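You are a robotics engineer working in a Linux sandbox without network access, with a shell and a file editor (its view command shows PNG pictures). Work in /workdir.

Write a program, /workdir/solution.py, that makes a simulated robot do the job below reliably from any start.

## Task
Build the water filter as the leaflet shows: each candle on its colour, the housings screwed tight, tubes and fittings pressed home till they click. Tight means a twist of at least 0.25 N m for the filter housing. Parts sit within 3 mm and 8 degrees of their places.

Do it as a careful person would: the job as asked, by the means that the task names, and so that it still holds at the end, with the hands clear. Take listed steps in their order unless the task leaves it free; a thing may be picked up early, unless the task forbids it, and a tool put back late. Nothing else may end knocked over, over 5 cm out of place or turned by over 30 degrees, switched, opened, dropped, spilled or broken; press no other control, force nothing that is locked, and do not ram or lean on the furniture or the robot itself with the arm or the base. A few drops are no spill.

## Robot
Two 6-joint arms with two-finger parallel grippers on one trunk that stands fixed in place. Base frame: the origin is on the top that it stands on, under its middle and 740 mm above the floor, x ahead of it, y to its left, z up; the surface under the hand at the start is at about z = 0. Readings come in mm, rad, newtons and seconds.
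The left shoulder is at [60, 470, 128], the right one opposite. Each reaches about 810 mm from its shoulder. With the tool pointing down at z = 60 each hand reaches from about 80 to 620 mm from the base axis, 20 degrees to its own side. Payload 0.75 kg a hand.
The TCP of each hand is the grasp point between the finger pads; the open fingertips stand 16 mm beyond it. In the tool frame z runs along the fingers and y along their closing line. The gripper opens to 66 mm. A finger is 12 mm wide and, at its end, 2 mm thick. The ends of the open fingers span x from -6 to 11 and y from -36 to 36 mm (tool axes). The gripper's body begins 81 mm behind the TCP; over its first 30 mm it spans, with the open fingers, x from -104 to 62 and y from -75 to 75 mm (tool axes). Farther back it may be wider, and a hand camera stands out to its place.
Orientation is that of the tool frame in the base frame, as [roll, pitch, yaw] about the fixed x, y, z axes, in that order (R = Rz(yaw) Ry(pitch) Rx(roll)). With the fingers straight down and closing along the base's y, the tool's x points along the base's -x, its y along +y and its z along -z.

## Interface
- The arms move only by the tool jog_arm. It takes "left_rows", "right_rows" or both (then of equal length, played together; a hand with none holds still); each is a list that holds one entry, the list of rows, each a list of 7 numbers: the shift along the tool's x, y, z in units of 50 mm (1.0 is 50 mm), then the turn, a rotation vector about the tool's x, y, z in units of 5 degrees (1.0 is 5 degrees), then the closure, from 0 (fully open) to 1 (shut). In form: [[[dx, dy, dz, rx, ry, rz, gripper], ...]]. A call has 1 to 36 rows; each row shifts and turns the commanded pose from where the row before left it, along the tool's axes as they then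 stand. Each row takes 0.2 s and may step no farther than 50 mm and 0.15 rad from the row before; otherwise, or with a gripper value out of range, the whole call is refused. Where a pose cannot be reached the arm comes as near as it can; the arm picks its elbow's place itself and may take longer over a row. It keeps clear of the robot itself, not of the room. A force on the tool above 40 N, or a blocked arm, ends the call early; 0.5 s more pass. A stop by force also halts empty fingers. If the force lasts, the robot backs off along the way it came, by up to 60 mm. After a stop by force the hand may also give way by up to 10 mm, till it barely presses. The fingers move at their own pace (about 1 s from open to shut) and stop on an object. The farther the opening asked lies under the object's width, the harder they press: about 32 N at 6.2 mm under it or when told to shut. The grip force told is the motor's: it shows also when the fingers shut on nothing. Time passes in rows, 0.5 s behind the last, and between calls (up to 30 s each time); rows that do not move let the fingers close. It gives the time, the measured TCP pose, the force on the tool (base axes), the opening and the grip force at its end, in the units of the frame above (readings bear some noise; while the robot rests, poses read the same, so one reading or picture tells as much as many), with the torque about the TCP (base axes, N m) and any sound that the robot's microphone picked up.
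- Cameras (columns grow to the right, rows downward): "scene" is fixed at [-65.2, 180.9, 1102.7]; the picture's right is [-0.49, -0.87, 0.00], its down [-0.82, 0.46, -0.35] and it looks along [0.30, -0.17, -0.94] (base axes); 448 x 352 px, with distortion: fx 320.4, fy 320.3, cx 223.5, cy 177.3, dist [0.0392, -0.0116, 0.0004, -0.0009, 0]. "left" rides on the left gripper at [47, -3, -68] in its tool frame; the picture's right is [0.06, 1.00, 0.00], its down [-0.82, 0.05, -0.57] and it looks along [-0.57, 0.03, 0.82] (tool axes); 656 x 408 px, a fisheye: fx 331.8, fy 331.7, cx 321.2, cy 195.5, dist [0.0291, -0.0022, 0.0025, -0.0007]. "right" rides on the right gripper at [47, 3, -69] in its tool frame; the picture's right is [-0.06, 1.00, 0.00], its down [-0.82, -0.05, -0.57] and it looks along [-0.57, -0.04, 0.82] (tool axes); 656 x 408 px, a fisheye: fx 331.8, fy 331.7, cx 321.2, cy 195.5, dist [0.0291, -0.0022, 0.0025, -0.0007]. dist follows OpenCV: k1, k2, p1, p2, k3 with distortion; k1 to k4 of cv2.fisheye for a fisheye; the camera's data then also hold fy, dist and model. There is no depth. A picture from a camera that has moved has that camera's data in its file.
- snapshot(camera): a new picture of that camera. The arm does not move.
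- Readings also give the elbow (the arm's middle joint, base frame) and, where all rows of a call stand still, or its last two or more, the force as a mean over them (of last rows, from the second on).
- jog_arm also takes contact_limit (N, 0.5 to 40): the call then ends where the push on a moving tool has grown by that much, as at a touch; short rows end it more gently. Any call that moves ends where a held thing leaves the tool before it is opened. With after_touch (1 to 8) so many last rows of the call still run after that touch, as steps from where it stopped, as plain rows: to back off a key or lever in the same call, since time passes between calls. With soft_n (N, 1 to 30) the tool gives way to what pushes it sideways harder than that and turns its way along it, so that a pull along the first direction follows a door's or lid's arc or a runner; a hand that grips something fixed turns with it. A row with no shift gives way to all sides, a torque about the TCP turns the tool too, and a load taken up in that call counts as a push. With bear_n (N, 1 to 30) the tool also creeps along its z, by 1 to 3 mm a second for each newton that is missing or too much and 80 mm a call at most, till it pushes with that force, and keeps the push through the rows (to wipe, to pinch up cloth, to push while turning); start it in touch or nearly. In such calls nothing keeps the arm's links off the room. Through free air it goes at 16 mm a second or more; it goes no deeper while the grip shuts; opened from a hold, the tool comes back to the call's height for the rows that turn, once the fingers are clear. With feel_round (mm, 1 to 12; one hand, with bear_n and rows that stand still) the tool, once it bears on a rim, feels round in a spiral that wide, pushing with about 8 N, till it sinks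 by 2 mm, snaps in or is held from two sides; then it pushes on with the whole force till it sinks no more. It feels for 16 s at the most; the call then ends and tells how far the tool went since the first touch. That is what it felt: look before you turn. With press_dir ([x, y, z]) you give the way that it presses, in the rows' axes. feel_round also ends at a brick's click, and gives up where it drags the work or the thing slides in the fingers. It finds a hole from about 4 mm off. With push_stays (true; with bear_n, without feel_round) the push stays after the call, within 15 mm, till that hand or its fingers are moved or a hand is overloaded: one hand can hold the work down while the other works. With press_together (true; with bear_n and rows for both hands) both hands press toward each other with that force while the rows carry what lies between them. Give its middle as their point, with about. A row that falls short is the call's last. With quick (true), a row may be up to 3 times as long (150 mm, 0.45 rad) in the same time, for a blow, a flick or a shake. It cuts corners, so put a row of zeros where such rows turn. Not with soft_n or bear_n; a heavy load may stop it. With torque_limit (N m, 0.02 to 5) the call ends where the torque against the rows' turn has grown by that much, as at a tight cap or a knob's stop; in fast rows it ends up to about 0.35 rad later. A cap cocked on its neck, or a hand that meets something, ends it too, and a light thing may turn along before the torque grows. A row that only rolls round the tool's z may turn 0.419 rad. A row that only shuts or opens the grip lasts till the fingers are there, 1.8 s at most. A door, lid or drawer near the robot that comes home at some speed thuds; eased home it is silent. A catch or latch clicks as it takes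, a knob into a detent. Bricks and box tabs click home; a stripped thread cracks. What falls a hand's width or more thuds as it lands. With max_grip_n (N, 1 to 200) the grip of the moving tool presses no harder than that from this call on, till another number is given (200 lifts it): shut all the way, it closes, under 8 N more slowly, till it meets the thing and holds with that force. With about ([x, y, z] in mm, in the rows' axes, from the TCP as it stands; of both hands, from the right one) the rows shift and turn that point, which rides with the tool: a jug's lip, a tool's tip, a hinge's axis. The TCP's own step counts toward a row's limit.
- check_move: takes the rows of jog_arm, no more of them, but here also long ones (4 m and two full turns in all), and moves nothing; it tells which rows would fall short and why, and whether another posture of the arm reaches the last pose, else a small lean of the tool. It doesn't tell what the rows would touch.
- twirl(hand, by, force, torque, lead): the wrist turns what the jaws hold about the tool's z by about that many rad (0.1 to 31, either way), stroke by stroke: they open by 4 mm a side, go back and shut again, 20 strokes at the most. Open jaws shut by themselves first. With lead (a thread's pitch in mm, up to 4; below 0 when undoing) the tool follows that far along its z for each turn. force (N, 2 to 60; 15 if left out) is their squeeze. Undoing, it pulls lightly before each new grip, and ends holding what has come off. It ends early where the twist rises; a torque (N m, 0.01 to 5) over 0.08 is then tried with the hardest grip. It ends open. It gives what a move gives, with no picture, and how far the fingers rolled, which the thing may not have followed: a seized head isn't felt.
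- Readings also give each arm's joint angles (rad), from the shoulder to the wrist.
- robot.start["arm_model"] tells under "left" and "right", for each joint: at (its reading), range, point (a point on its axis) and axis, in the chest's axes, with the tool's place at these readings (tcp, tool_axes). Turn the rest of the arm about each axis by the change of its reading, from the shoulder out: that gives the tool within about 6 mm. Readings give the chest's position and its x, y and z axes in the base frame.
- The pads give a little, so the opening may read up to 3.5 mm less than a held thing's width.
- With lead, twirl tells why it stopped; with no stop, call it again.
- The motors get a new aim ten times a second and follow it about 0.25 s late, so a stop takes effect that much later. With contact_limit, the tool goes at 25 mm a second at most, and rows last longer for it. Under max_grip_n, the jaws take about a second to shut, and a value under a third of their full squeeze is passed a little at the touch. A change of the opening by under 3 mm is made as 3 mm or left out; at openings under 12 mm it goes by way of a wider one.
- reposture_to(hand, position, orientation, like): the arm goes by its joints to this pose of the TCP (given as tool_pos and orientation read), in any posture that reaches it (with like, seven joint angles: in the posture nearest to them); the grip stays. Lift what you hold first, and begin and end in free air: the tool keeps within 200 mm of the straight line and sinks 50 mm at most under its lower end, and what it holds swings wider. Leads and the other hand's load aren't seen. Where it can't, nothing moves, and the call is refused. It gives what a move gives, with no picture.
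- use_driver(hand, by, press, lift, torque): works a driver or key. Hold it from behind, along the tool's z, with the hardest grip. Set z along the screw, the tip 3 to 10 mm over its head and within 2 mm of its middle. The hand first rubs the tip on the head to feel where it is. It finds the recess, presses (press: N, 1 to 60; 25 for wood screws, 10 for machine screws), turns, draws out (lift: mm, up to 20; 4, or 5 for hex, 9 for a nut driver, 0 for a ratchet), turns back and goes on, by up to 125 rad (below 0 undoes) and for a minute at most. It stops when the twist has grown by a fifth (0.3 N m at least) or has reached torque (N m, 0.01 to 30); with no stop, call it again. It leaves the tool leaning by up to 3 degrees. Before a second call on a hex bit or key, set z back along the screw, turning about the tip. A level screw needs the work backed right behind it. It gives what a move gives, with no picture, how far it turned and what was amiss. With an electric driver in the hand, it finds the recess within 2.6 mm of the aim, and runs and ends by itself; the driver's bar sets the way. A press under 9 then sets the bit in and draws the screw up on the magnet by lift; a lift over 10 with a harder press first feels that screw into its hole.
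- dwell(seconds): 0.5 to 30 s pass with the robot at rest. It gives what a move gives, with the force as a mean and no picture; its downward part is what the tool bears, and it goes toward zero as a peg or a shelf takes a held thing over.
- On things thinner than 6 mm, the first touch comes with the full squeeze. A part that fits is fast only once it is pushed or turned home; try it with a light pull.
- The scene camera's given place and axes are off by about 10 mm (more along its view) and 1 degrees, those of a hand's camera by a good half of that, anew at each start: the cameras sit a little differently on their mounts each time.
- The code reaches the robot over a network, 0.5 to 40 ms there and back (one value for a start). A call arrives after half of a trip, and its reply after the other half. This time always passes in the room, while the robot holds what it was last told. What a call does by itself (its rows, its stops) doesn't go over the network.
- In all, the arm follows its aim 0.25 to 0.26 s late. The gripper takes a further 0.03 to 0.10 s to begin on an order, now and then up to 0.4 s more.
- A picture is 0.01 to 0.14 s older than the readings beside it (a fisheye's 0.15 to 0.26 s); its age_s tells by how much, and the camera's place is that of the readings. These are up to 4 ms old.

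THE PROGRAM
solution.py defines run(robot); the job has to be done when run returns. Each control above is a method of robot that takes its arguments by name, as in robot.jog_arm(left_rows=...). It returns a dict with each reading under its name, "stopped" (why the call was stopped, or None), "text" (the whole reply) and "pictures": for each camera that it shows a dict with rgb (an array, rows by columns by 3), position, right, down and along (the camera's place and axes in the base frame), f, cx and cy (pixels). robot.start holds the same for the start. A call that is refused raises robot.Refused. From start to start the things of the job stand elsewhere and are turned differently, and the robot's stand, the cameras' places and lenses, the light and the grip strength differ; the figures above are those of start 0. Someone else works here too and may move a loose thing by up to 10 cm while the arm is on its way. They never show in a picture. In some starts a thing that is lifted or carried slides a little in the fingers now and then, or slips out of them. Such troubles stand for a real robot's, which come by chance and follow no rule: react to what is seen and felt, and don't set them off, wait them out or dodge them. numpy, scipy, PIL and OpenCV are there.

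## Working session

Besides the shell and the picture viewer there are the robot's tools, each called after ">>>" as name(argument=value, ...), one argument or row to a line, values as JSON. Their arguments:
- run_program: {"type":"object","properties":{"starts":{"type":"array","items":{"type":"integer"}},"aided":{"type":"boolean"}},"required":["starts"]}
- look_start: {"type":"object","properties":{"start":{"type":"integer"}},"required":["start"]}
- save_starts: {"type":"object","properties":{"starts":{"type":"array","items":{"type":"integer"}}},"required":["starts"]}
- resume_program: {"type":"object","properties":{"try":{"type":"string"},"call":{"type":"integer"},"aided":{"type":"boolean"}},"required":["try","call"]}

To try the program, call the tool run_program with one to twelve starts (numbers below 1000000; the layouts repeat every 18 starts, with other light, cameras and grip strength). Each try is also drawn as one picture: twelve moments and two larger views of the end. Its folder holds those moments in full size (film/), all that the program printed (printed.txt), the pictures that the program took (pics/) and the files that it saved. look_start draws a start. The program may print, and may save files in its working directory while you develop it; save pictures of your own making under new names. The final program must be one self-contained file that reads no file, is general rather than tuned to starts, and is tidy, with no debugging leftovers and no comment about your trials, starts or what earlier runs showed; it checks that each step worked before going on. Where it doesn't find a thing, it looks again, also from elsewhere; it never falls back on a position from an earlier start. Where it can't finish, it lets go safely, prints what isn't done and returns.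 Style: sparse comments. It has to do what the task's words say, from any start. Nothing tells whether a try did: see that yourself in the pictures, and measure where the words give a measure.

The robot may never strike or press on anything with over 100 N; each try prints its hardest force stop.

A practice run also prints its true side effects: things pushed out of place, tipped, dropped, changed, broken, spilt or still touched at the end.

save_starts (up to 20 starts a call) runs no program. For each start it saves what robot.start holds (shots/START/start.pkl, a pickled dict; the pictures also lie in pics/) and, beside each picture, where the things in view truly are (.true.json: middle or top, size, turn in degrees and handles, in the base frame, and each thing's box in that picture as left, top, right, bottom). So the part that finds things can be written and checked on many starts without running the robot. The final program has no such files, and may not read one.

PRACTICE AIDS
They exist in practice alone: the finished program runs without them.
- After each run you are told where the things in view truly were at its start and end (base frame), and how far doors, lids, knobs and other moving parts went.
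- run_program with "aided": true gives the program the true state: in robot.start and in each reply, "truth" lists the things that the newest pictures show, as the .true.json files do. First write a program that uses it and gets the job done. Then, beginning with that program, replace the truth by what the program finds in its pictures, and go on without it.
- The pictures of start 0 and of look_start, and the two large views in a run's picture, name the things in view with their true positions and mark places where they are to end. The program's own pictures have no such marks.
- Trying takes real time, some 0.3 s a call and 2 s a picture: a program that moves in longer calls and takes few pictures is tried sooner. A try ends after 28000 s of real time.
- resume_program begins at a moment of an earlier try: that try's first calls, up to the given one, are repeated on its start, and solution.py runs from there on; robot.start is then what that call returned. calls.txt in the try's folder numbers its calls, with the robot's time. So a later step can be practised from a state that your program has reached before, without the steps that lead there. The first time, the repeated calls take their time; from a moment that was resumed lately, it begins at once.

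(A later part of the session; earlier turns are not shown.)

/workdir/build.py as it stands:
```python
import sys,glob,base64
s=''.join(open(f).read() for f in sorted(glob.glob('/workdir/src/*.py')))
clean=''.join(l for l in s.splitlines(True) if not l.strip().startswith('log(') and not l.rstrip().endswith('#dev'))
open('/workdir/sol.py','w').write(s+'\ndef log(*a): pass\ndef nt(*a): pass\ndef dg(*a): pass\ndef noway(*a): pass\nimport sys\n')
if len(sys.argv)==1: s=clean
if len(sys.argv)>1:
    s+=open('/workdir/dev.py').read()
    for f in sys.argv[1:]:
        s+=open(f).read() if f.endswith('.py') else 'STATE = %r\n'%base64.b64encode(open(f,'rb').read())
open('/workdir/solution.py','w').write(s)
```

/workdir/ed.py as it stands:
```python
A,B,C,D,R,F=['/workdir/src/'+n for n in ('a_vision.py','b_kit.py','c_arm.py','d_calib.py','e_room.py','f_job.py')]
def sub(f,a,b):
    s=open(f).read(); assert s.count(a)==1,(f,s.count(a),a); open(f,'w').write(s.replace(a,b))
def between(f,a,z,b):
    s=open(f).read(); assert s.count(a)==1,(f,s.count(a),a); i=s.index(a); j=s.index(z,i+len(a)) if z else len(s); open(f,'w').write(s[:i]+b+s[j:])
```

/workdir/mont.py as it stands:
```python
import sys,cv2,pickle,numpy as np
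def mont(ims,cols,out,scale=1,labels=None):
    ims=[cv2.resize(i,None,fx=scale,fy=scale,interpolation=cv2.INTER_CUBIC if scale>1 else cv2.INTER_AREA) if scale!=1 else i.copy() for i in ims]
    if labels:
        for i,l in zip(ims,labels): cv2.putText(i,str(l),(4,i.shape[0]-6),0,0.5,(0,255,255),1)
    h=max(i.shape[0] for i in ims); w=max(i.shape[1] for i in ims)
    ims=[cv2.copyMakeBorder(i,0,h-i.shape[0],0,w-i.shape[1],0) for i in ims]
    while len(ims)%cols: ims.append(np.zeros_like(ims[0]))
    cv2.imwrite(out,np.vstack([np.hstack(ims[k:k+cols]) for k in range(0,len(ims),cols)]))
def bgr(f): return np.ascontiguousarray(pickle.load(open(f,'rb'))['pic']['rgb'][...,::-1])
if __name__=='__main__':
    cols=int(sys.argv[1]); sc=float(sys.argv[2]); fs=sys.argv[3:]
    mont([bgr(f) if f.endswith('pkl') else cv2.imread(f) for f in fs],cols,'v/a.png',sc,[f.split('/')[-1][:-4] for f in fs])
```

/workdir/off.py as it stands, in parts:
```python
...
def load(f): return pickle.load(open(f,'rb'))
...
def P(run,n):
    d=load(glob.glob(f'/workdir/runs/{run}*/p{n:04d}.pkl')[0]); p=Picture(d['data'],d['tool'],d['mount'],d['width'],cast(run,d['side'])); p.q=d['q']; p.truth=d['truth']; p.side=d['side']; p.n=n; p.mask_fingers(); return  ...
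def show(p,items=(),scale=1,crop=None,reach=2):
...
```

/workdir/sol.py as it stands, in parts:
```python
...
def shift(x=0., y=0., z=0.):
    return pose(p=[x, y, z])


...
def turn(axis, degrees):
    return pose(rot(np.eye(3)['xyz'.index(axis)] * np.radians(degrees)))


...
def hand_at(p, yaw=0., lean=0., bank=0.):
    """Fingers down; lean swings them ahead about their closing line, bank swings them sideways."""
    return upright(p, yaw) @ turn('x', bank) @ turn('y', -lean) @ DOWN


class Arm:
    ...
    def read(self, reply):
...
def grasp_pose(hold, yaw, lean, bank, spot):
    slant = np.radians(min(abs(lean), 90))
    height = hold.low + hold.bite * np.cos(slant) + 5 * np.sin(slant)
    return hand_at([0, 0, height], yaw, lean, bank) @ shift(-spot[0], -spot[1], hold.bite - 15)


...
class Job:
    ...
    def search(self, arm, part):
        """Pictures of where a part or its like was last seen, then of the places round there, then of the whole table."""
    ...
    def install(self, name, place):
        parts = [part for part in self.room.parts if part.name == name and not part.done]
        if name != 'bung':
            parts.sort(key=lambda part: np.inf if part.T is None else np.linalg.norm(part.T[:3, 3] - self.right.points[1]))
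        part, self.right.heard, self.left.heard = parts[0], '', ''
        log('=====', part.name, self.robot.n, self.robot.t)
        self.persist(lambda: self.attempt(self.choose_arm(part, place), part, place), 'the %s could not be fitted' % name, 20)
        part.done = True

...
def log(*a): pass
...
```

```bash
cd /workdir && cat sh.py; python3 - <<'E'
from off import *
r='038_start136'
ims=[show(P(r,n)) for n in (99,293,299,326)]
mont(ims,2,'v/a.png')
C=load('runs/038_start136/calls.pkl')
for c in C:
    if 299<c[0]<306: print(c[0],c[1],c[2],{k:v for k,v in c[3].items() if 'rows' not in k},len(c[3]['right_rows'][0]),c[3]['right_rows'][0][-1][6],c[4]['right_tool_pos'],c[4]['right_gripper_width'],c[4]['right_finger_force'],c[4]['right_force'])
E
```

```text
from off import *
import sys
def pic(a):
    s,n=a.split('/'); run=sorted(glob.glob('runs/*_start'+s))[-1]
    n=min(k for k in (int(f[-8:-4]) for f in glob.glob(run+'/p[0-9]*.pkl')) if k>=int(n)); p=P(run[5:],n); p.n='%s/%d'%(s,n); return p
if __name__=='__main__': mont([show(pic(a)) for a in sys.argv[2:]],int(sys.argv[1]),'v/a.png',min(1,2.5/int(sys.argv[1])))
300 drive move {'contact_limit': 25} 3 0.803030303030303 [259.3, -66.1, 54.1] 13.3 0.0 [0.2, -1.8, 2.6]
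301 drive settle {} 1 0.803030303030303 [257.7, -64.9, 53.2] 13.3 0.1 [-0.8, -2.9, 2.3]
302 drive settle {} 1 0.803030303030303 [258.4, -62.5, 55.9] 13.3 0.1 [-1.9, -6.0, 0.7]
303 drive settle {} 1 0.803030303030303 [258.1, -64.2, 54.0] 13.3 0.1 [0.8, -0.1, 3.2]
304 grip grasp {'max_grip_n': 14} 2 1.0 [257.6, -65.7, 52.7] 0.0 15.8 [-1.4, -2.2, 2.6]
305 recover persist {} 3 1.0 [257.6, -65.7, 52.7] 0.0 15.3 [-0.9, -2.6, 1.6]
```

View /workdir/v/a.png

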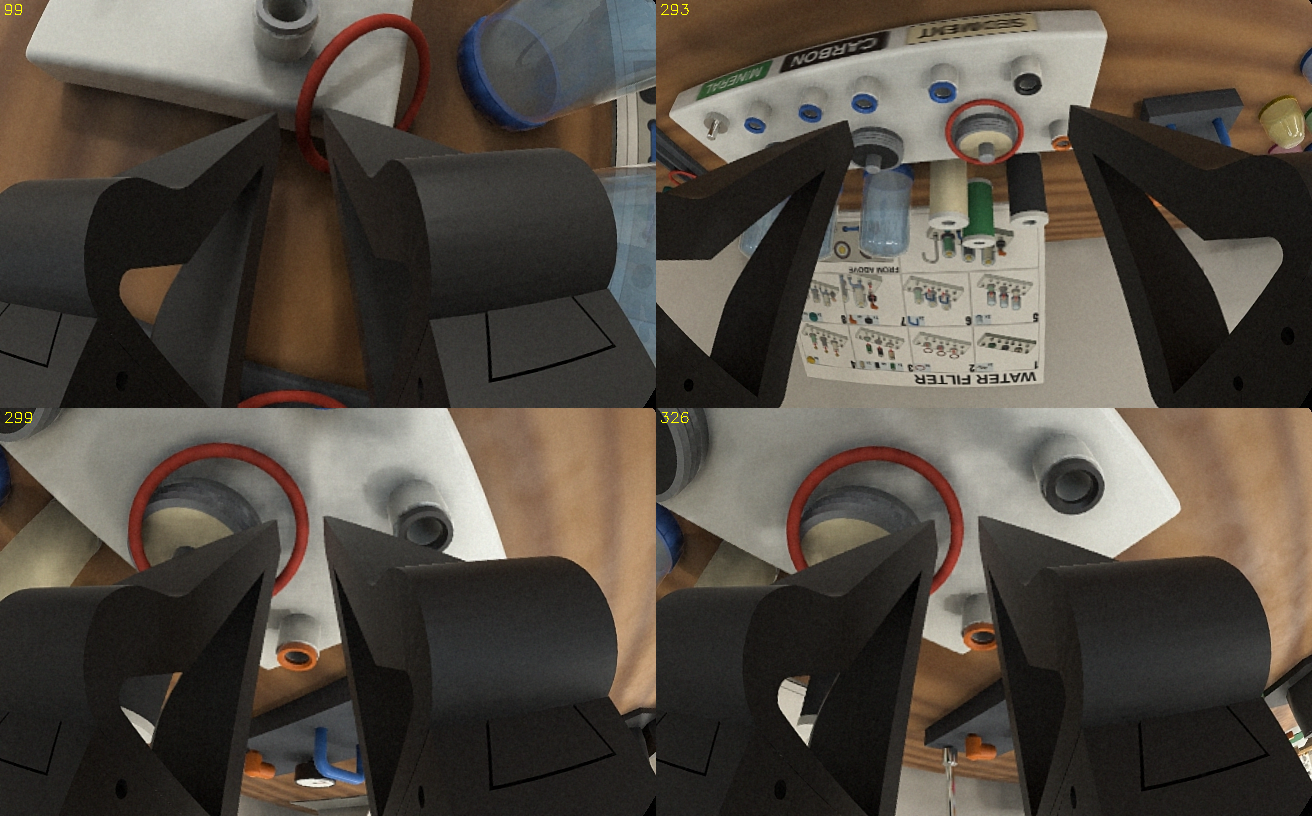

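```bash
cd /workdir && cat > /tmp/e.py <<'E'
import sys; sys.path.insert(0,'/workdir')
from ed import *
sub(F,"    return hand_at([0, 0, height], yaw, lean, bank) @ shift(-spot[0], -spot[1], hold.bite - 15)",
"    return turn('z', yaw) @ hand_at([0, -spot[1], height], 0, lean, bank) @ shift(-spot[0], 0, hold.bite - 15)")
sub(F,"'the %s could not be fitted' % name, 20)","'the %s could not be fitted' % name, 32)")
E
python3 /tmp/e.py; python3 build.py; cat > sec.py <<'E'
import sys,glob,re
for a in sys.argv[1:]:
    s,n=a.split('@'); L=open(sorted(glob.glob('runs/*_start'+s))[-1]+'/log.txt').read()
    sec=[x for x in L.split('===== ')[1:] if int(re.search(r'\d+',x)[0])<=int(n)][-1]
    t='\n'.join(l for l in sec.split('\n') if not l.startswith((' sought',' head ',' spare',' track','   tight',' turn',' down',' width')) and 'check_move' not in l)
    t=re.sub(r'(\d\.\d)\d+',r'\1',t); t=re.sub(r' +',' ',t).replace('.0,',',').replace('.0]',']')
    print('==',s,t[:3800])
E
python3 sec.py 131@427 137@448 136@705 138@556
```

```text
== 131 housing 427 479.3
 plan right 1 lean 8 from [ 0.1 0.0 -0.9] to [ 0.1 0.1 -0.9] 53
 at [-0.2 -0.4 0.1 -0.0 -0.2 0.1] [1.7 0.5 3.9]
 hand 443 [-2.3 0.0 -0.3 -0.0 0.6 0] 81 109
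 hand 450 [ 1.2 0.0 -1.3 -0.1 -0.6 0] 71 104
 over 457 [-0.2 -0.2 12.5 -0.0 -0.3 0] [ 2.6 4.7 -3.3]
 in [ 1.6 3.4 12.8 0.8 -0.7 0. ] [-0.3 1.8 2.8]
 TROUBLE 458 the housing does not get down to its thread
 hand 464 [-1.2 -0.0 1.1 -0.2 0.0 0.1] 78 107
 hand 470 [ 1.6 0.0 -0.5 0.0 -0.5 0] 79 104
 over 475 [ 0.1 0.1 12.4 -0.0 -0.1 -0.2 ] [ 1.8 6.1 -2.7]
 in [ 0.2 2.2 10.5 0.3 -0.2 -0.1] [0.4 1.7 1.1]
 #522 t=626 jog_arm stopped in row 29 (right hand): the torque grew by the amount asked []
 AFTER housing 531 [ 0.0 -0.2 -0.3 -0.1 0.2 2.7] 92 105 TRUE [322, -62] z[34, 134] tilt 0 yaw -70.0 
STATE 532

== 137 housing 448 519.0
 plan right 0 lean 0 from [ 0. 0. -1.] to [ 0. 0. -1.] 53
 at [-0.2 -0.0 -0.0 0.1 -0.0 -0.3] [ 1.3 -0.2 3.4]
 hand 464 [-0.0 -0.0 -1.2 0.5 -0.1 0] 64 79
 hand 470 [-0.1 0.0 0.3 0.4 0.5 0] 59 77
 over 475 [-0.1 -0.5 13.3 0.2 0.0 0] [ 1.7 2.8 -2.5]
 in [ 3.8 0.6 10.4 0.3 -0.8 -0] [ 1.9 -0.3 2.6]
 reseated [-2.0 0.1 -9.0 -0.0 -0.5 -0] [1. 4.2 6. ] TRUE [298, -105] z[44, 145] tilt 1 yaw -106.0
 TROUBLE 548 the housing does not come tight
 reseated [ -0.2 1.3 -10.2 -0.3 -0.6 0] [0. 1.4 3. ] TRUE [295, -107] z[45, 146] tilt 1 yaw -170.0
 TROUBLE 620 the housing does not come tight
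 #671 t=1035 jog_arm stopped in row 32 (right hand): the torque grew by the amount asked []
 AFTER housing 680 [-0.4 0.5 -0.5 0.7 0.4 0.1] 77 99 TRUE [296, -107] z[34, 134] tilt 0 yaw -179.0 
STATE 681

== 136 bung 705 998.4
 plan right 22 lean 15 from [-0.1 -0.2 -0.9] to [-0.2 -0. -0.9] 22.5
 at [ 0.0 0.2 0.4 -0.3 0.5 0.4] [ 4.9 0. -2.9]
 hand 725 [ 0.7 -0.1 0.8 0.0 -0.1 0. ] 47 47
 over 733 [ 0.7 0.3 12.7 0.1 0.1 -0.2 ] TRUE [294, -67] z[123, 140] tilt 1 yaw -147.0
 in [ 0.4 0.5 12.5 0.5 0.3 0.2] [-1.5 -1.1 10.4]
 borne [ 0.4 0.3 12.4 0.5 0.3 0.2] [-1.6 -2.5 8.4]
 borne [ 1.0 -0.1 12.4 0.4 0.2 0.2] [ 0.3 2.4 12.7]
 hand 738 [ 0.1 0.0 0.0 0. -0.5 -0. ] 47 47
 seen [ 1.2 0.0 12.4 0.9 -0.0 0.2] TRUE [293, -67] z[123, 140] tilt 2 yaw -146.0
 hand 742 [ 0.0 0.0 -0.0 0.0 -0.3 0] 46 46
 over 742 [ 0.2 -0.2 12.3 -0.1 -0.6 0.1] TRUE [293, -67] z[123, 140] tilt 1 yaw -146.0
 in [ 0.1 -0.1 12.2 0.2 0.2 0.1] [ 5.1 5.4 14. ]
 borne [ 2.0 4.5 12.1 1.4 0.5 -0.4] [-0.9 -0.7 8.2]
 borne [ 2.7 5.5 12.1 1.8 0.3 -0.5] [-1.9 -3. 8.9]
 hand 747 [ 0.0 0.0 0.0 -0. -0.3 0. ] 47 47
 seen [ 2.8 5.5 12.0 2.0 0.1 -0.5] TRUE [299, -66] z[122, 141] tilt 3 yaw -147.0
 hand 751 [-0. -0.0 -0.0 0.0 -0.0 -0. ] 46 46
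 over 757 [ 1.2 -0.5 12.4 -0.1 0.0 0] TRUE [293, -68] z[123, 140] tilt 1 yaw -146.0
 in [-0.1 0.5 11.6 0.4 0.1 0] [ 2.7 5.5 19.7]
 borne [-0.2 2.2 11.9 1.1 0.4 -0.1] [-0.3 -1.4 11.8]
 borne [ 0.2 1.7 11.9 1.1 0.3 -0.1] [-3.2 -2.9 8.1]
 hand 762 [ 0.1 0.0 -0.3 0. -0.3 0] 46 46
 seen [ 1.7 1.7 12.2 1.3 0.1 -0.2 ] TRUE [296, -67] z[121, 141] tilt 6 yaw -146.0
 hand 766 [ 0.0 -0. -0.1 0.0 -0.1 0. ] 45 45
 over 770 [-0.4 1.0 12.3 0.1 0.0 -0.2] TRUE [294, -65] z[121, 141] tilt 5 yaw -146.0
 in [ 0.3 -0.6 11.8 0.1 0.1 0] [ 4.5 2.6 17.3]
 borne [ 0.1 -0.5 11.9 0.1 0.2 0] [-4.6 -5.5 8. ]
 borne [ 0.5 -2.2 11.8 -0.3 0.0 0.1] [ 0.9 4.5 11.4]
 hand 775 [ 0.0 0. -0.2 -0. 0.2 -0] 45 45
 seen [-0.2 -1.0 12.1 -0.5 0.2 0.1] TRUE [293, -67] z[121, 141] tilt 6 yaw -146.0
 hand 779 [-0.0 -0.0 0.1 0.0 0.0 0. ] 45 45
 over 781 [-0.5 -1.5 11.9 0.1 -0.1 0.1 ] TRUE [292, -67] z[120, 141] tilt 7 yaw -146.0
 in [-0.0 0.1 11.5 0.1 0.7 0.2] [ 3.6 3.1 19.1]
 borne [-0.3 0.9 11.7 0.5 0.8 0] [ 2.9 3. 12.4]
 borne [ 0.9 3.6 12.3 1.3 0.8 -0.2] [ 3.2 1.7 12.4]
 hand 786 [ 0.0 0. -0.0 0. 0.0 -0. ] 44 45
 seen [ 0.5 2.7 12.4 1.4 0.8 -0.3] TRUE [296, -65] z[121, 142] tilt 9 yaw -147.0
 TROUBLE 787 the bung does not go in
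 hand 793 [-0. -0. -0.0 0. 0.1 0. ] 44 45
 over 794 [ 0.1 -0.4 12.4 -0.1 -0.0 -0] TRUE [293, -67] z[120, 142] tilt 8 yaw -146.0
 in [-0.5 0.2 12.1 0.5 0.1 0] [ 6.1 5.3 11.9]
 borne [-1.5 3.4 13.0 1.5 0.4 0. ] [-0.7 -3.5 9.9]
 borne [ 1.3 3.9 12.7 1.6 -0.3 0.1] [-3. -4.7 5.1]
 hand 799 [ 0.0 0.0 -0.1 0. 0.1 -0] 45 45
 seen [ 1.3 3.9 12.8 1.5 -0.2 0.1] TRUE [297, -66] z[120, 142] tilt 9 yaw -146.0
 hand 803 [-0.0 -0.0 0.2 0. -0.0 0. ] 46 46
 over 811 [ 1.0 0.0 11.9 0.1 -0.0 -0] TRUE [294, -67] z[120, 141] tilt 8 yaw -146.0
 in [ 0.0 -0.4 11.9 0.6 0.1 -0] [ 0. -3.1 14.7]
 borne [ 0.9 -1.1 11.9 0.4 -0.1 0] [-3. -5.9 8.2]
 borne [ 3.1 -3.2 12.2 -0.1 -0.6 0.3] [-1.1 -2.2 12.7]
 hand 816 [-0.0 -0.0 -0.1 0. 0.2 0. ] 45 45
 seen [ 3.3 -3.7 12.4 -0.5 -0.5 0.3] TRUE [293, -71] z[120, 142] tilt 9 yaw -146.0
 hand 820 [-0.0 -0.0 -0.0 0.0 0.4 -0] 45 45
 over 828 [ 0.5 0.7 11.8 0.0 0.2 0.3] TRUE [295, -67] z[120, 142] tilt 10 yaw -146.0
 in [-0.8 -0.9 11.5 0.3 0.4 0] [ 4.1 7.2 14.7]
 borne [-0.2 3.2 12.2 1.3 0.6 -0.6] [-0.1 1.6 12.1]
 borne [-0.3 3.6 12.3 1.4 0.7 -0.7] [-1.5 -0.2 10. ]
 hand 833 [ 0.0 0.0 -0.0 -0. -0.2 -0] 45 45
 seen [ 1.1 3.7 12.4 1.6 0.6 -0.7] TRUE [297, -66] z[120, 142] tilt 11 yaw -147.0
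 hand 837 [-0.0 -0.0 0.2 0.0 -0.0 0] 43 45
 over 845 [-0.9 0.6 11.6 -0.0 -0.1 0] TRUE [294, -65] z[120, 142] tilt 9 yaw -146.0
 in [-2.1 0.8 11.8 0.5 0.3 0] [ 2. 2.3 17.5]
 borne [-2.6 0.5 11.6 0.6 0.5 -0] [-6.5 -7. 4.1]
 borne [ 1.4 -1.6 11.5 -0.0 0.1 -0] [ 0.7 1.3 11.3]
 hand 850 [-0. -0.0 0.0 0.0 -0.1 0. ] 45 45
 seen [ 0.8 -0.4 11.3 0.0 0.0 -0] TRUE [294, -67] z[120, 141] tilt 9 yaw -
== 138 housing 556 742.8
 not seen 559
 not seen 562
 not seen 565
 plan right 0 lean 0 from [ 0. 0.0 -1. ] to [ 0. 0. -1.] 53
 TROUBLE 571 the housing is not where it was
 plan right 0 lean 0 from [ 0.0 -0. -1. ] to [ 0. 0. -1.] 53
 at [ 0.7 -0.8 0.7 -0.0 -0.2 -0] [ 7.8 2.8 -2.4]
 hand 594 [-0.6 -0.0 1. 0.4 0.5 -0] 62 80
 hand 600 [ 0.9 0.0 -1.1 0.0 -0.3 -0] 62 78
 over 603 [ 0.3 -0.3 14.7 -0.2 -0. -0] [ 6.6 6.4 -1. ]
 in [-0.4 -0.0 8.7 -0.0 -0.1 0.2] [-0.2 1. 10.4]
 #646 t=885 jog_arm stopped in row 29 (right hand): the torque grew by the amount asked []
 AFTER housing 654 [-0.7 0.7 -0.8 0.8 0.5 1] 76 100 TRUE [311, -259] z[34, 134] tilt 0 yaw -61.0 
STATE 655
```

```bash
cd /workdir && python3 - <<'E'
import re
def cut(s,a,b,skip=(' sought',' head ',' spare',' width')):
    L=open('runs/038_start%s/log.txt'%s).read(); i=L.index(a); j=L.index(b,i)
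    t='\n'.join(l for l in L[i:j].split('\n') if not l.startswith(skip) and 'check_move' not in l)
    t=re.sub(r'(\d\.\d)\d+',r'\1',t); print('==',s,re.sub(r' +',' ',t).replace('(the readings are from after the stop)','')[:1900])
cut(133,' lies 908',' lies 1032')
cut(134,' lies 1229',' lies 1257')
cut(136,' lies 1498',' lies 1564')
cut(139,' lies 827',' lies 955')
cut(137,' lies 1002',' lies 1068')
cut(136,'===== fetch spout',' FORCED')
E
python3 sh.py 3 133/963 133/968 133/971 134/1237 136/1509 139/908 129/899 130/1042 132/777
```

```text
== 133  lies 908 [ -37.3 -280.7 7.8] 90.0 -0.6 253 518 
===== fetch spout 908
 plan right 69 lean 52 from [-0.5 -0.3 -0.7] to [-0.7 0.2 -0.6] 8
 track 915 [-0.6 -0.2 -0.0 -0.0 -0.0 -0.1] 37 102
 track 918 [ 1.7 2.3 -0.1 0.0 -0.1 1.6 ] 34 77
 at [-0.8 0.1 1.3 0.5 -0.6 -0.3] [ 6.2 -5.2 27.7]
 hand 929 [-0.5 0.2 -2.0 0.1 0.4 -0.2] 107 130
===== elbow 929 1338.4
 plan left 5 lean 20 from [-0.0 -0.2 -0.9] to [ 0. -0.3 -0.9] 15
 track 935 [-1.4 2.4 0.1 -0.0 -0.0 -8.2] 81 118
 track 938 [-0.6 0.5 0.6 0.0 0.0 -0.9] 86 118
 at [-0.4 0.1 -0.3 -0.6 -0.1 -0.1 ] [-4.5 5.5 0.3]
 hand 946 [ 0.9 0.2 -2.5 0.0 -7.1 0.4] 68 87
 over 949 [ 0.1 0.2 21.8 0.4 0.4 0.2] TRUE [305.0, -26.0] z[50.0, 92.0] tilt 1 yaw -91.0
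 in [ 1.6 -2.3 19.1 -0.4 -0.3 -0.1] [ 6.1 -11.3 5.2]
 #951 t=1372 jog_arm stopped in row 5 (left hand): it sank and bears again, or is held from two sides ['the left tool went since the first touch: [-2.8, 4.4, -17.9]']
 felt [-0.4 0.2 1.2 -2.3 -1.5 -0.3] [-1.9 3.8 0. ]
 hand 953 [-0.3 -0.3 -1.4 -0.0 0.2 -0.5] 80 83
 seen [-0.8 0.5 2.7 -2.0 -1.4 0.2 ] TRUE [304.0, -24.0] z[30.0, 73.0] tilt 3 yaw -90.0
 press 12 [-0.8 0.5 2.7 -2.0 -1.4 0.1] [ 1.7 -4.7 7.2] TRUE [304.0, -24.0] z[30.0, 73.0] tilt 3 yaw -90.0
 press 16 [-0.7 0.4 2.2 -2.1 -1.5 0.1] [ 3.2 -3.7 15. ] TRUE [304.0, -25.0] z[30.0, 72.0] tilt 3 yaw -90.0
 press 20 [-0.7 0.2 2.2 -2.1 -1.5 0.1] [-2.8 4.1 17.7] TRUE [304.0, -25.0] z[30.0, 72.0] tilt 3 yaw -90.0
 #957 t=1378 jog_arm ['heard: snap']
 press 24 [-0.4 0.4 1.3 -2.1 -1.5 0.1] [ 1.8 -3. 20. ] snap TRUE [304.0, -25.0] z[30.0, 71.0] tilt 2 yaw -89.0
 AFTER snap 960 TRUE [304.0, -25.0] z[30.0, 71.0] tilt 0 yaw -90.0
STATE 961
===== spout 961 1384.9
 hand 965 [ 0.0 0.0 -0.1 0.0 0.0 -0.0] 106 130
 hand 968 [-0.2 0.2 0.0 0.1 0.7 -0.2] 111 129
 over 975 [ 0.0 -0.2 21.6 0.0 -0.2 -0.2] 
 in [-0.7 -0.3 17.3 0.2 -0.1 0.1] [2.7 1.4 3.2]
 #977 t=1414 jog_arm stopped in row 5 (right ha
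== 134  lies 1229 [ 8.2 -164.3 7.1] 90.0 -1.3 213 427 
===== fetch spout 1229
 plan right 70 lean 52 from [-0.5 0.3 -0.7] to [-0.7 0.2 -0.6] 8
 track 1232 [-0.4 1.7 -0.0 -0.0 -0.0 1.1] 47 94
 track 1235 [-1.6 1.0 -0.0 -0.0 -0. -0.4] 25 70
 #1238 t=2072 jog_arm stopped in row 1 (right hand): the force on the tool passed its limit at 46 N  []
 at [ 1.1 -2.6 4.3 0.7 -0.2 -0.7] [ 1.6 2.3 -0.9]
 TROUBLE 1238 the hand does not get to the spout
===== fetch spout 1241
 confirm 1244 [ 0.7 0.9 -0.0 0.0 -0.9 -13.6] 16 89

== 136  lies 1498 [ 427.7 -263.8 7.9 ] 90.0 -0.6 247 470 
===== fetch spout 1498
 relay? inf 76.0
 plan right 76 lean 120 from [-0.4 0.3 -0.8] to [ 0.5 0.2 -0.8] 8
 track 1501 [-0.3 1.8 -0.0 0.0 0. -0.8] 28 60
 track 1504 [-1.9 0.8 -0.0 0.1 0.0 1.1] 30 60
 #1510 t=2098 jog_arm stopped in row 1 (right hand): the force on the tool passed its limit at 40 N  []
 at [ 1.4 0.6 7.5 0.2 -0.3 -0.2] [-1.2 -0.8 1.2]
 TROUBLE 1510 the hand does not get to the spout
===== fetch spout 1513
 confirm 1516 [-15.1 -4.2 -0.4 1.2 1.0 -7.7] 49 111
 confirm 1519 [-0.4 3.0 -0.2 1.4 -0.6 4.8] 39 92
 lies 1531 [ 427.8 -264.3 8.2] 90.0 -0.2 229 440 
===== fetch spout 1531
 relay? inf 89.7
 plan right 90 lean 105 from [-0.3 0.1 -0.9] to [-0.3 -0.0 -0.9] 8
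 track 1534 [-3.6 3.6 -0.0 0.0 0. 1. ] 29 58
 track 1537 [ 1. -0.6 0.0 -0.0 -0.0 -0.4] 32 59
 at [ 0.7 -1.1 5.3 0.3 -0.6 0.0] [-3.7 -9.7 23.6]
 TROUBLE 1543 the hand does not get to the spout
===== fetch spout 1546
 confirm 1549 [-17.2 -3.1 0.6 0.7 1.7 -5.4] 43 111
 confirm 1552 [-0.0 0.9 -0.2 -1.2 0.0 8.1] 27 98

== 139  lies 827 [ 392.7 -257.8 8.8] 92.2 -2.0 283 520 
===== fetch spout 827
 relay? inf 64.9
 plan right 65 lean 75 from [-0.3 -0.3 -0.8] to [-0.3 0.1 -0.9] 8
 track 830 [ 0.1 -3.0 -0.0 0.0 0.0 0.1] 46 92
 track 833 [-0.3 0.9 -0.0 0.0 0.0 0.0] 45 92
 #839 t=1138 jog_arm stopped in row 1 (right hand): the force on the tool passed its limit at 40 N  []
 at [-1.7 1.2 8.2 -0.8 1.3 -0.3] [3.8 1.7 4. ]
 TROUBLE 839 the hand does not get to the spout
===== fetch spout 842
 confirm 845 [-15.2 -7. -0.5 -1.4 0.1 -13.6] 36 110
 confirm 848 [ 1.6 -4.8 0.1 0.7 0.0 0.1] 14 90
 lies 860 [ 392.7 -259.1 9.9] 92.3 -1.3 271 470 
===== fetch spout 860
 relay? inf 65.4
 plan right 65 lean 60 from [-0.3 -0.5 -0.7] to [ 0.4 -0.4 -0.8] 8
 track 863 [ 0.8 -3.0 0.0 0.0 0.0 -0.1] 51 86
 track 866 [ 0.1 1.5 -0.0 -0.0 0.0 -0.5] 38 74
 at [-1.6 -0.8 3.9 -0.7 0.3 -0.3] [ 7.7 5.5 17.9]
===== fetch spout 874
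 lay 874 [ 515.8 -519.5 8.5 ] 90.0
 hand 877 [-3.2 -0.6 9.1 -0.0 -7.9 0.6] 80 124
 confirm 885 [ -1.8 -4.4 0.1 0.6 0.1 -26.1] 16 90
 lies 897 [ 518.9 -520.4 5.7] 89.9 -2.7 249 447 
===== fetch spout 897
 plan right 10 lean 52 from [ 0.4 -0.5 -0.7] to [-0.7 0.2 -0.6] 8
 track 900 [-0.4 4.5 -0.0 0.0 0.0 -0.5] 33 52
 track 903 [ 0.2 -0.4 -0. -0.0 -0. -0.0] 24 52
 at [-0.5 -3.4 3.8 0.7 0.4 0.1] [-17.7 6.3 29.6]
 TROUBLE 909 the hand does not get to the spout
===== fetch spout 912
 confirm 915 [-0.3 -5.2 0.1 0.3 0.9 8.7] 14 91
 lies 927 [ 518.5 -519.3 5.5] 89.9 -2.9 245 450 
===== fetch spout 927
 plan right 13 lean 52 from [ 0.4 -0.5 -0.7] to [-0.7 0.2 -0.6] 8
 track 930 [ 0.5 0.1 -0.0 0.0 0.0 0.5] 47 92
 track 933 [ 0.2 -0.1 -0.0 0.0 0.0 -0.4] 26 72
 #937 t=1318 jog_arm stopped in row 1 (right hand): the force on the tool passed its limit at 40 N  []
 at [-1.3 3.2 4.5 -0.2 -0.3 -0.1] [-0.8 0.5 2.1]
 TROUBLE 937 the hand does not get to the spout
===== fetch spout 940
 confirm 943 [ -8.5 0.6 0. 0.1 1.5 -1
== 137  lies 1002 [ 400.7 -211.7 9.9] 92.3 -1.2 268 475 
===== fetch spout 1002
 relay? inf 106.7
 plan right 107 lean 75 from [-0.2 -0.3 -0.9] to [ 0.2 -0.3 -0.9] 8
 track 1005 [-0.0 -0.8 -0.0 0.0 0.0 -0.2 ] 53 88
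 track 1008 [-0.6 0.7 -0.2 -0.0 0.0 0.2] 55 89
 at [-0.4 0.1 5.2 -0.5 0.4 -0.0] [ 5.8 5.2 17.7]
 TROUBLE 1014 the hand does not get to the spout
===== fetch spout 1017
 confirm 1020 [ 3.8 7.7 -0.4 2.1 -0.1 3.6] 33 112
 confirm 1023 [-8.5 -2.6 0.0 0.4 1.0 -0.1] 16 89
 lies 1035 [ 400.9 -209.7 9.7] 92.4 -1.7 257 451 
===== fetch spout 1035
 relay? inf 67.8
 plan right 68 lean 90 from [-0.2 -0.0 -0.9] to [ 0.3 0.0 -0.9] 8
 track 1038 [-0.5 -1.7 -0.0 0.0 0.0 0.0] 53 89
 track 1041 [ 0.1 0.8 0.0 0.0 0.0 -0.2] 58 98
 at [-3.1 1.8 5.0 -0.4 0.3 -0.5] [ 0.2 -9.4 29.5]
 TROUBLE 1047 the hand does not get to the spout
===== fetch spout 1050
 confirm 1053 [-13.9 -0.8 -2.2 1.1 -0.6 -14.1] 44 111
 confirm 1056 [ 1.7 3.2 0.1 -0.2 -1.7 2.7] 23 97

== 136 ===== fetch spout 1425
 turn spout 45 15
 plan left 10 lean 42 from [ 0.6 -0.1 -0.7] to [ 0.5 0.3 -0.7] 8
 track 1433 [-1.9 1.9 0.1 0. 0.0 0. ] 55 57
 track 1436 [-0.5 0.3 0.4 0.0 -0.0 0. ] 54 54
 at [-0.3 0.8 0.2 0.2 0.3 -0.1] [-6.4 7.3 1.7]
 confirm 1445 [-4.9 -1.9 0.6 1.1 2.4 0.7] 80 109
 TROUBLE 1446 the spout cannot be reached
===== fetch spout 1446
 confirm 1450 [ 0.7 -0.3 -0.1 -0.4 -1.5 -4.0] 67 106
 turn spout 25 0
 turn spout 0 15
 plan left 10 lean 42 from [ 0.5 0.3 -0.7] to [ 0.5 0.3 -0.7] 8
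 track 1453 [-3.4 3.7 0.0 -0.0 -0.0 0. ] 48 56
 track 1456 [-0.1 0.4 -0.0 -0.0 -0.0 0. ] 48 55
 at [-0.5 0.5 -0.3 -0.0 -0.1 -0.2] [-8.3 9.6 1.3]
 confirm 1466 [ 0.2 -3.8 0.6 0.1 0.4 -2.4] 58 107
 plan right 16 lean 49 from [ 0.6 0.4 -0.6] to [-0.6 0.3 -0.6] 8
 track 1470 [ 3.0 0.3 0.0 -0.0 -0.0 -0. ] 42 53
 track 1473 [ 0.3 0.4 -0.0 -0.0 -0.0 0. ] 47 53
 at [ 0.2 0.8 0.3 -0.2 -0. -0.1] [-10. -16.5 1.2]
```

View /workdir/v/a.png

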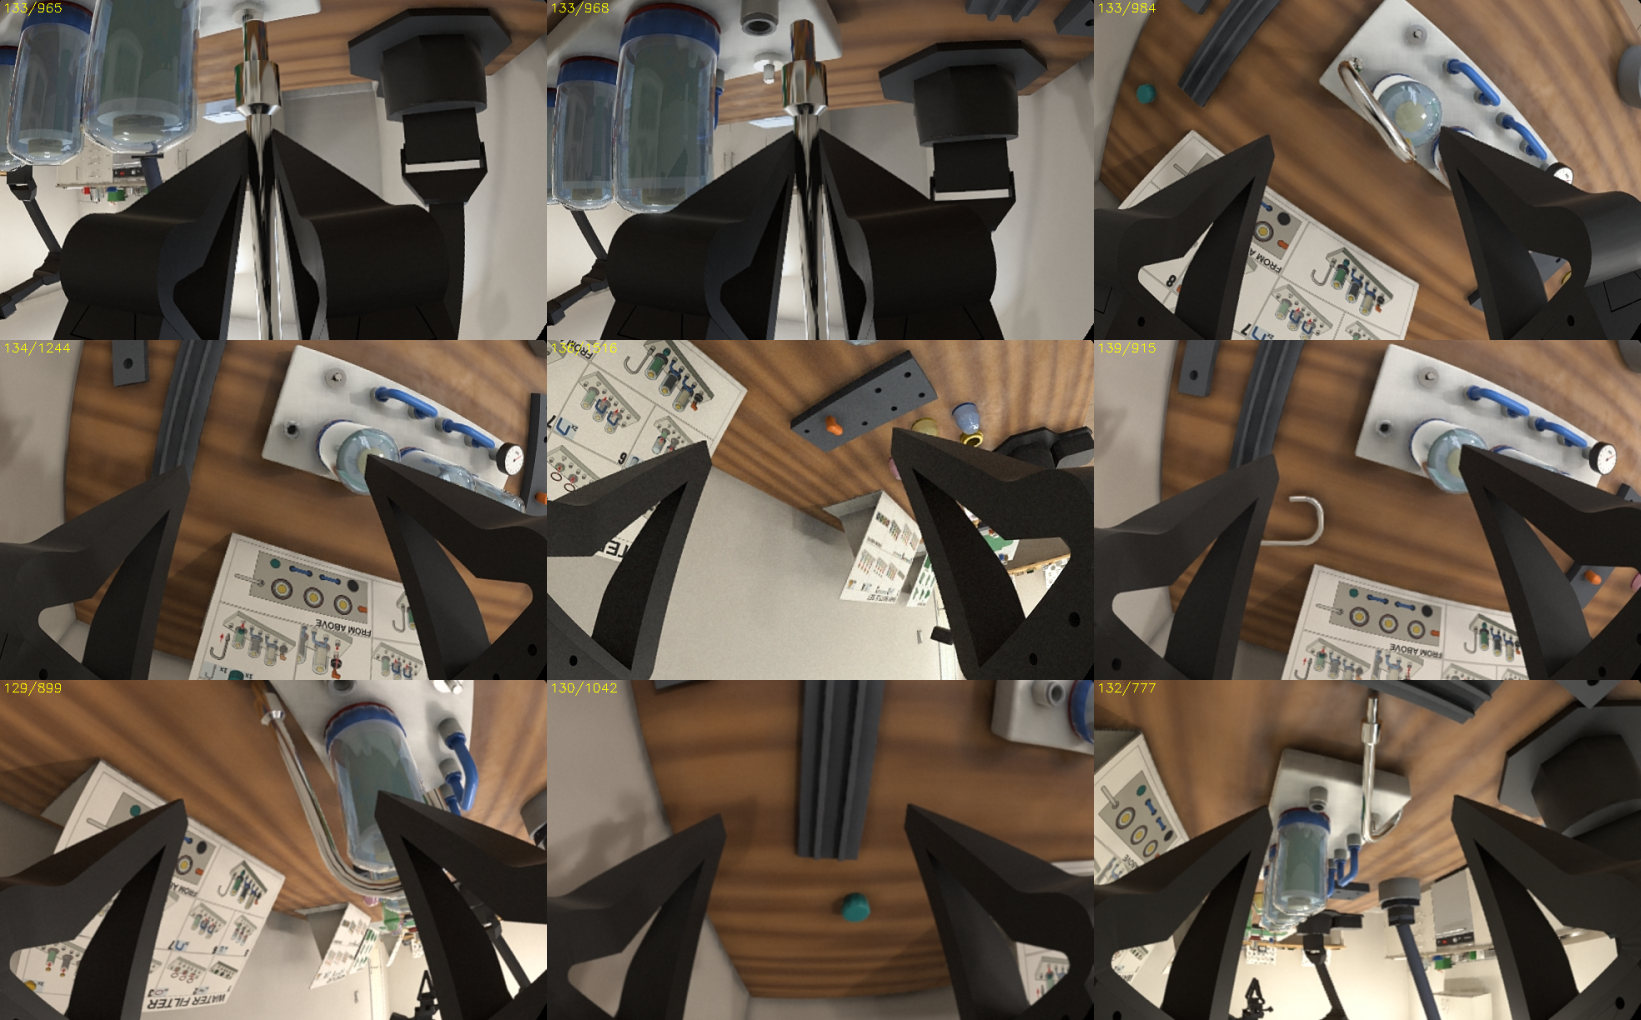

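```bash
cd /workdir && grep -A8 "#977" runs/038_start133/log.txt | cut -c1-150; grep -h " confirm" runs/037*/log.txt | awk '{printf "%.2f ", $(NF-1)/$NF}'; echo; grep -h " confirm" runs/038*/log.txt | awk '$NF>40{printf "%.1f\n", $(NF-1)/$NF}' | sort | uniq -c | tr '\n' ' '; python3 - <<'E'
from off import *
import collections
F=[]; S=collections.Counter()
for f in glob.glob('runs/03[27]_start*/calls.pkl'):
    for c in load(f):
        k=[k for k in c[4] if k.endswith('t_force')][0]
        if c[2]=='settle': F.append(c[4][k])
F=np.array(F); print(len(F),np.percentile(np.linalg.norm(F,axis=1),[50,99,99.9,100]),np.percentile(F[:,2],[50,99,99.9,100]))
for f in glob.glob('runs/03[48]_start*/calls.pkl'):
    for c in load(f):
        if c[4]['stopped']:
            import re; S[re.sub(r'\d+','N',c[4]['stopped'])[:130]]+=1
for k,v in S.items(): print(v,k)
E
python3 sec.py 138@897 135@959 | cut -c1-140 | head -70
```

```text
   #977 t=1414 jog_arm stopped in row 5 (right hand): it sank and bears again, or is held from two sides ['the right tool went since the first touch: 
 felt [-0.57 -0.23  2.92 -0.64  1.58  1.87] [-2.1 -1.3 -0.8]
 confirm 984 [ 4.89 -1.42  0.42 -2.21 -2.44 -1.35] 41 101
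 confirm 987 [-7.34 -3.65  0.16  0.4   1.73  4.22] 32 91
 sought 990 0 []
 sought 993 0 []
 sought 996 0 []
 sought 999 0 []
 sought 1002 0 []
0.90 0.78 0.85 0.77 0.83 0.65 0.87 0.82 0.83 0.58 0.89 0.76 
     14 0.1      78 0.2      45 0.3      26 0.4      10 0.5       1 0.6       4 0.7       5 0.8       2 0.9 4040 [ 5.4  17.6  23.15 33.78] [ 0.2   5.46 16.32 31.9 ]
69 stopped in row N (right hand): the torque grew by the amount asked; the commanded pose is now the measured one
17 stopped in row N (left hand): it sank and bears again, or is held from two sides; the commanded pose is now the measured one
30 stopped in row N (right hand): it sank and bears again, or is held from two sides; the commanded pose is now the measured one
5 stopped in row N (right hand): the held thing left the tool; the commanded pose is now the measured one
63 stopped in row N (right hand): the force on the tool passed its limit at N N (the readings are from after the stop); the commanded
12 stopped in row N (right hand): the force on the tool changed by as much as was asked; the commanded pose now lies on the row's lin
== 138 spout 897 1254.0
 hand 901 [-0.1 -0.0 0.3 0.0 -0.3 -0] 28 40
 hand 904 [ 0.2 -0.0 -0.9 0.2 1.8 0.3] 27 37
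 over 906 [-0.1 -0.1 21.7 -0.0 0.1 -0.3 ] 
 in [ 0.1 0.4 18.9 -0.0 0.2 -0.1] [-1.4 -1.5 3.4]
 #908 t=1286 jog_arm ['the right tool went since the first touch: [1.3, 1.3, -0.6]']
 felt [-0.8 -0.0 3.9 0.7 -1.1 0.9] [-14.3 -12.6 7. ]
 hand 910 [-13.9 -0.2 14.2 0.2 -10.0 0.4 ] 41 63
 seen [ -5.9 0.6 -15.3 1.1 8.8 0.9] 
 press 12 [ -4.3 1.0 -15.6 1.6 8.1 1.8] [-3.3 -4.9 8.2] 
 rolled 914 [-1.7 0.2 0.3 -1.7 -0.7 1.4] 36 69 not 37
 hand 914 [-7.2 -0.3 8.0 0.2 -1.6 0.2] 37 74
 seen [ -1.8 2.7 -24.9 1.9 9.3 2.5] 
 AFTER spout 919 [ 0.5 1.2 5.7 2.2 -2.6 0.1] 33 63 
 confirm 922 [-3.8 4.8 0.1 -0.1 1.0 -4.6] 36 92
 plan right 12 lean 42 from [-0.6 0.2 -0.7] to [-0.6 0.2 -0.7] 8
 tight way -1.4 922
 at [-0.5 0.9 -0.0 0.0 -0.1 0] [ 8.6 1.9 -2.2]
 hand 934 [-0.9 -0.1 -0.7 0.2 2.7 -0.1] 101 110
 hand 937 [ 0.1 0.0 -1.3 -0.2 -0.2 0.2 ] 105 109
 over 944 [ 0.6 0.0 21.5 0.2 0.4 0.1] TRUE [319, -346] z[49, 217] tilt 1 yaw -81.0
 in [ 0.1 -0.5 16.6 -0.2 -0.0 -0] [0. 0.1 3.2]
 in [ 0.2 -0.0 10.2 0.0 -0.2 0] [-0.3 -0.4 3.3]
 hand 948 [ 0.3 -0.0 -1.1 -0.1 -1.6 0.1] 96 108
 seen [ 0.6 -0.0 10.5 -0.4 -1.7 0] TRUE [320, -346] z[37, 205] tilt 1 yaw -81.0
 press 12 [-0.6 0.3 3.9 -0.0 0.1 -0] [ 2.2 -0.6 13.6] TRUE [319, -347] z[31, 197] tilt 0 yaw -81.0
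 press 16 [-0.7 0.3 4.0 -0.0 0.1 -0] [-2.9 -0.4 13.5] TRUE [319, -347] z[31, 197] tilt 0 yaw -81.0
 #953 t=1335 jog_arm ['heard: snap']
 press 20 [-0.8 0.5 3.6 -0.0 0.1 -0] [-2.8 -1.8 18.8] snap TRUE [319, -347] z[31, 197] tilt 0 yaw -81.0
 AFTER snap 956 TRUE [318, -347] z[30, 196] tilt 0 yaw -81.0
STATE 957

== 135 spout 959 1344.9
 tight way -5.3 960
 hand 963 [ 0.4 -0.0 -0.6 -0.1 0.0 -0.2] 28 37
 hand 966 [-0.3 -0.1 0.8 -0.1 -0.2 -0.2] 29 36
 TROUBLE 966 the spout sits badly in the fingers
 lay 968 [ 519.8 -240.4 8.5 ] 90.0
 rolled 971 [-0.7 -0.0 -0.0 0.7 18.7 0.4] 18 23 not 32
 hand 971 [ 2. 0.0 1.6 0.3 -34.5 1.1] 32 64
 confirm 979 [ 3.2 2.6 -0. 1. -1.5 4.1] 17 94
 lies 991 [ 523.3 -242.6 9.8] 91.8 -2.1 265 432 
 plan right 10 lean 52 from [ 0.2 0.6 -0.7] to [ 0.7 -0. -0.6] 8
 at [ 1.1 0.5 0.4 -0.4 -0.0 -0.2] [ 0.7 -0.4 6.4]
 hand 1008 [ -1.8 0.3 1.4 -0.3 -14.3 -0.5] 32 49
 TROUBLE 1008 a pose is out of reach
 hand 1013 [-0.1 0.0 1.3 0.4 -1.4 1.1 ] 33 49
 TROUBLE 1013 a pose is out of reach
 tight way -6.1 1015
 lay 1015 [ 519.8 -264.4 8.5 ] 90.0
 rolled 1018 [ 2.3 1.7 1.4 -2.9 -54.2 -0.8] 38 87 not 32
 hand 1018 [ 1.3 0.0 0.0 0. -38.3 -0.1] 32 76
 confirm 1026 [-0.6 2.9 -0.2 0.7 -0.6 -1] 15 91
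 lies 1038 [ 524.8 -266.5 9.7] 92.2 -1.7 251 446 TRUE [470, -319] z[-4, 18] tilt 92 yaw 162.0
 plan right 60 lean 52 from [ 0.1 0.6 -0.7] to [ 0.7 -0. -0.6] 8
 at [-0.0 1.4 1. -0.0 -0.0 0.1] [ 7. -2.3 5.7]
 hand 1055 [-0.1 -0.0 0.1 0.0 0.6 0] 30 35
 hand 1058 [ 0.0 -0.0 0.6 -0. -0.5 -0] 29 36
 over 1064 [ 0.6 0. 20.3 -0.0 -0.0 0.1] 
 in [ 0.0 0.0 16.2 -0.0 0.1 -0] [-0.6 0.7 3.9]
 in [ 0.2 0.0 11.2 0.0 0.2 0] [0. 1.2 4.8]
 hand 1068 [-0.2 -0.0 -0.4 0.0 -0.1 0] 29 36
 seen [ 0.8 -0.1 11.2 -0.0 0.0 0.1 ] 
 press 12 [-2.9 -0.5 6.3 0.1 1.2 -0.1 ] [-1.5 3. 10.8] 
 #1072 t=1535 jog_arm ['heard: snap']
 press 16 [-2.1 -0.5 5.2 0.0 1.2 0.1 ] [-7.1 1. 16.5] snap 
 press 20 [-1.4 -0.2 4.9 0.0 1. -0] [-3.8 -3.2 16.5] snap 
 AFTER snap 1076 
STATE 1077
```

```bash
cd /workdir && cat > sy.py <<'E'
import sys,glob,re,pickle,numpy as np
for pat in sys.argv[1:]:
  out=[]
  for d in sorted(glob.glob('runs/%s_start*'%pat)):
    L=open(d+'/log.txt').read(); m=re.search(r'===== spout.*?AFTER snap (\d+)(.*?)\n',L,re.S)
    if not m: out.append(d.split('start')[1]+':-'); continue
    n=int(m[1]); T={}
    for f in sorted(glob.glob(d+'/p[0-9]*.pkl')):
        k=int(f[-8:-4])
        if k>n-120:
            for t in pickle.load(open(f,'rb'))['truth'] or []:
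                if k>n-8 or 'spout' not in t['name']: T[t['name']]=t
    h=[T[k]['centre'] for k in ('sediment candle','mineral candle')]; hy=np.degrees(np.arctan2(h[1][1]-h[0][1],h[1][0]-h[0][0]))
    s=T.get('filter spout'); y=re.search(r'yaw (\S+)',m[2])
    out.append(d.split('start')[1]+':'+('%.0f'%(s['yaw']-hy) if s else '%.0f'%(float(y[1])-hy) if y else '?'))
  print(pat,*out)
E
python3 sy.py 030 032 034 037 038
```

```text
030 61:? 62:? 63:? 64:? 65:-1 66:-3 67:? 68:? 69:-4 70:? 71:1 72:?
032 85:? 86:? 87:? 88:? 89:? 90:? 91:? 92:? 93:? 94:? 95:? 96:?
034 109:-35 110:? 111:2 112:? 113:- 114:? 115:? 116:? 117:? 118:? 119:-1 120:?
037 113:? 121:-1 122:? 123:? 124:? 125:? 126:? 127:? 501:? 503:? 509:? 514:2
038 128:? 129:? 130:? 131:18 132:- 133:- 134:? 135:0 136:? 137:? 138:6 139:?
```

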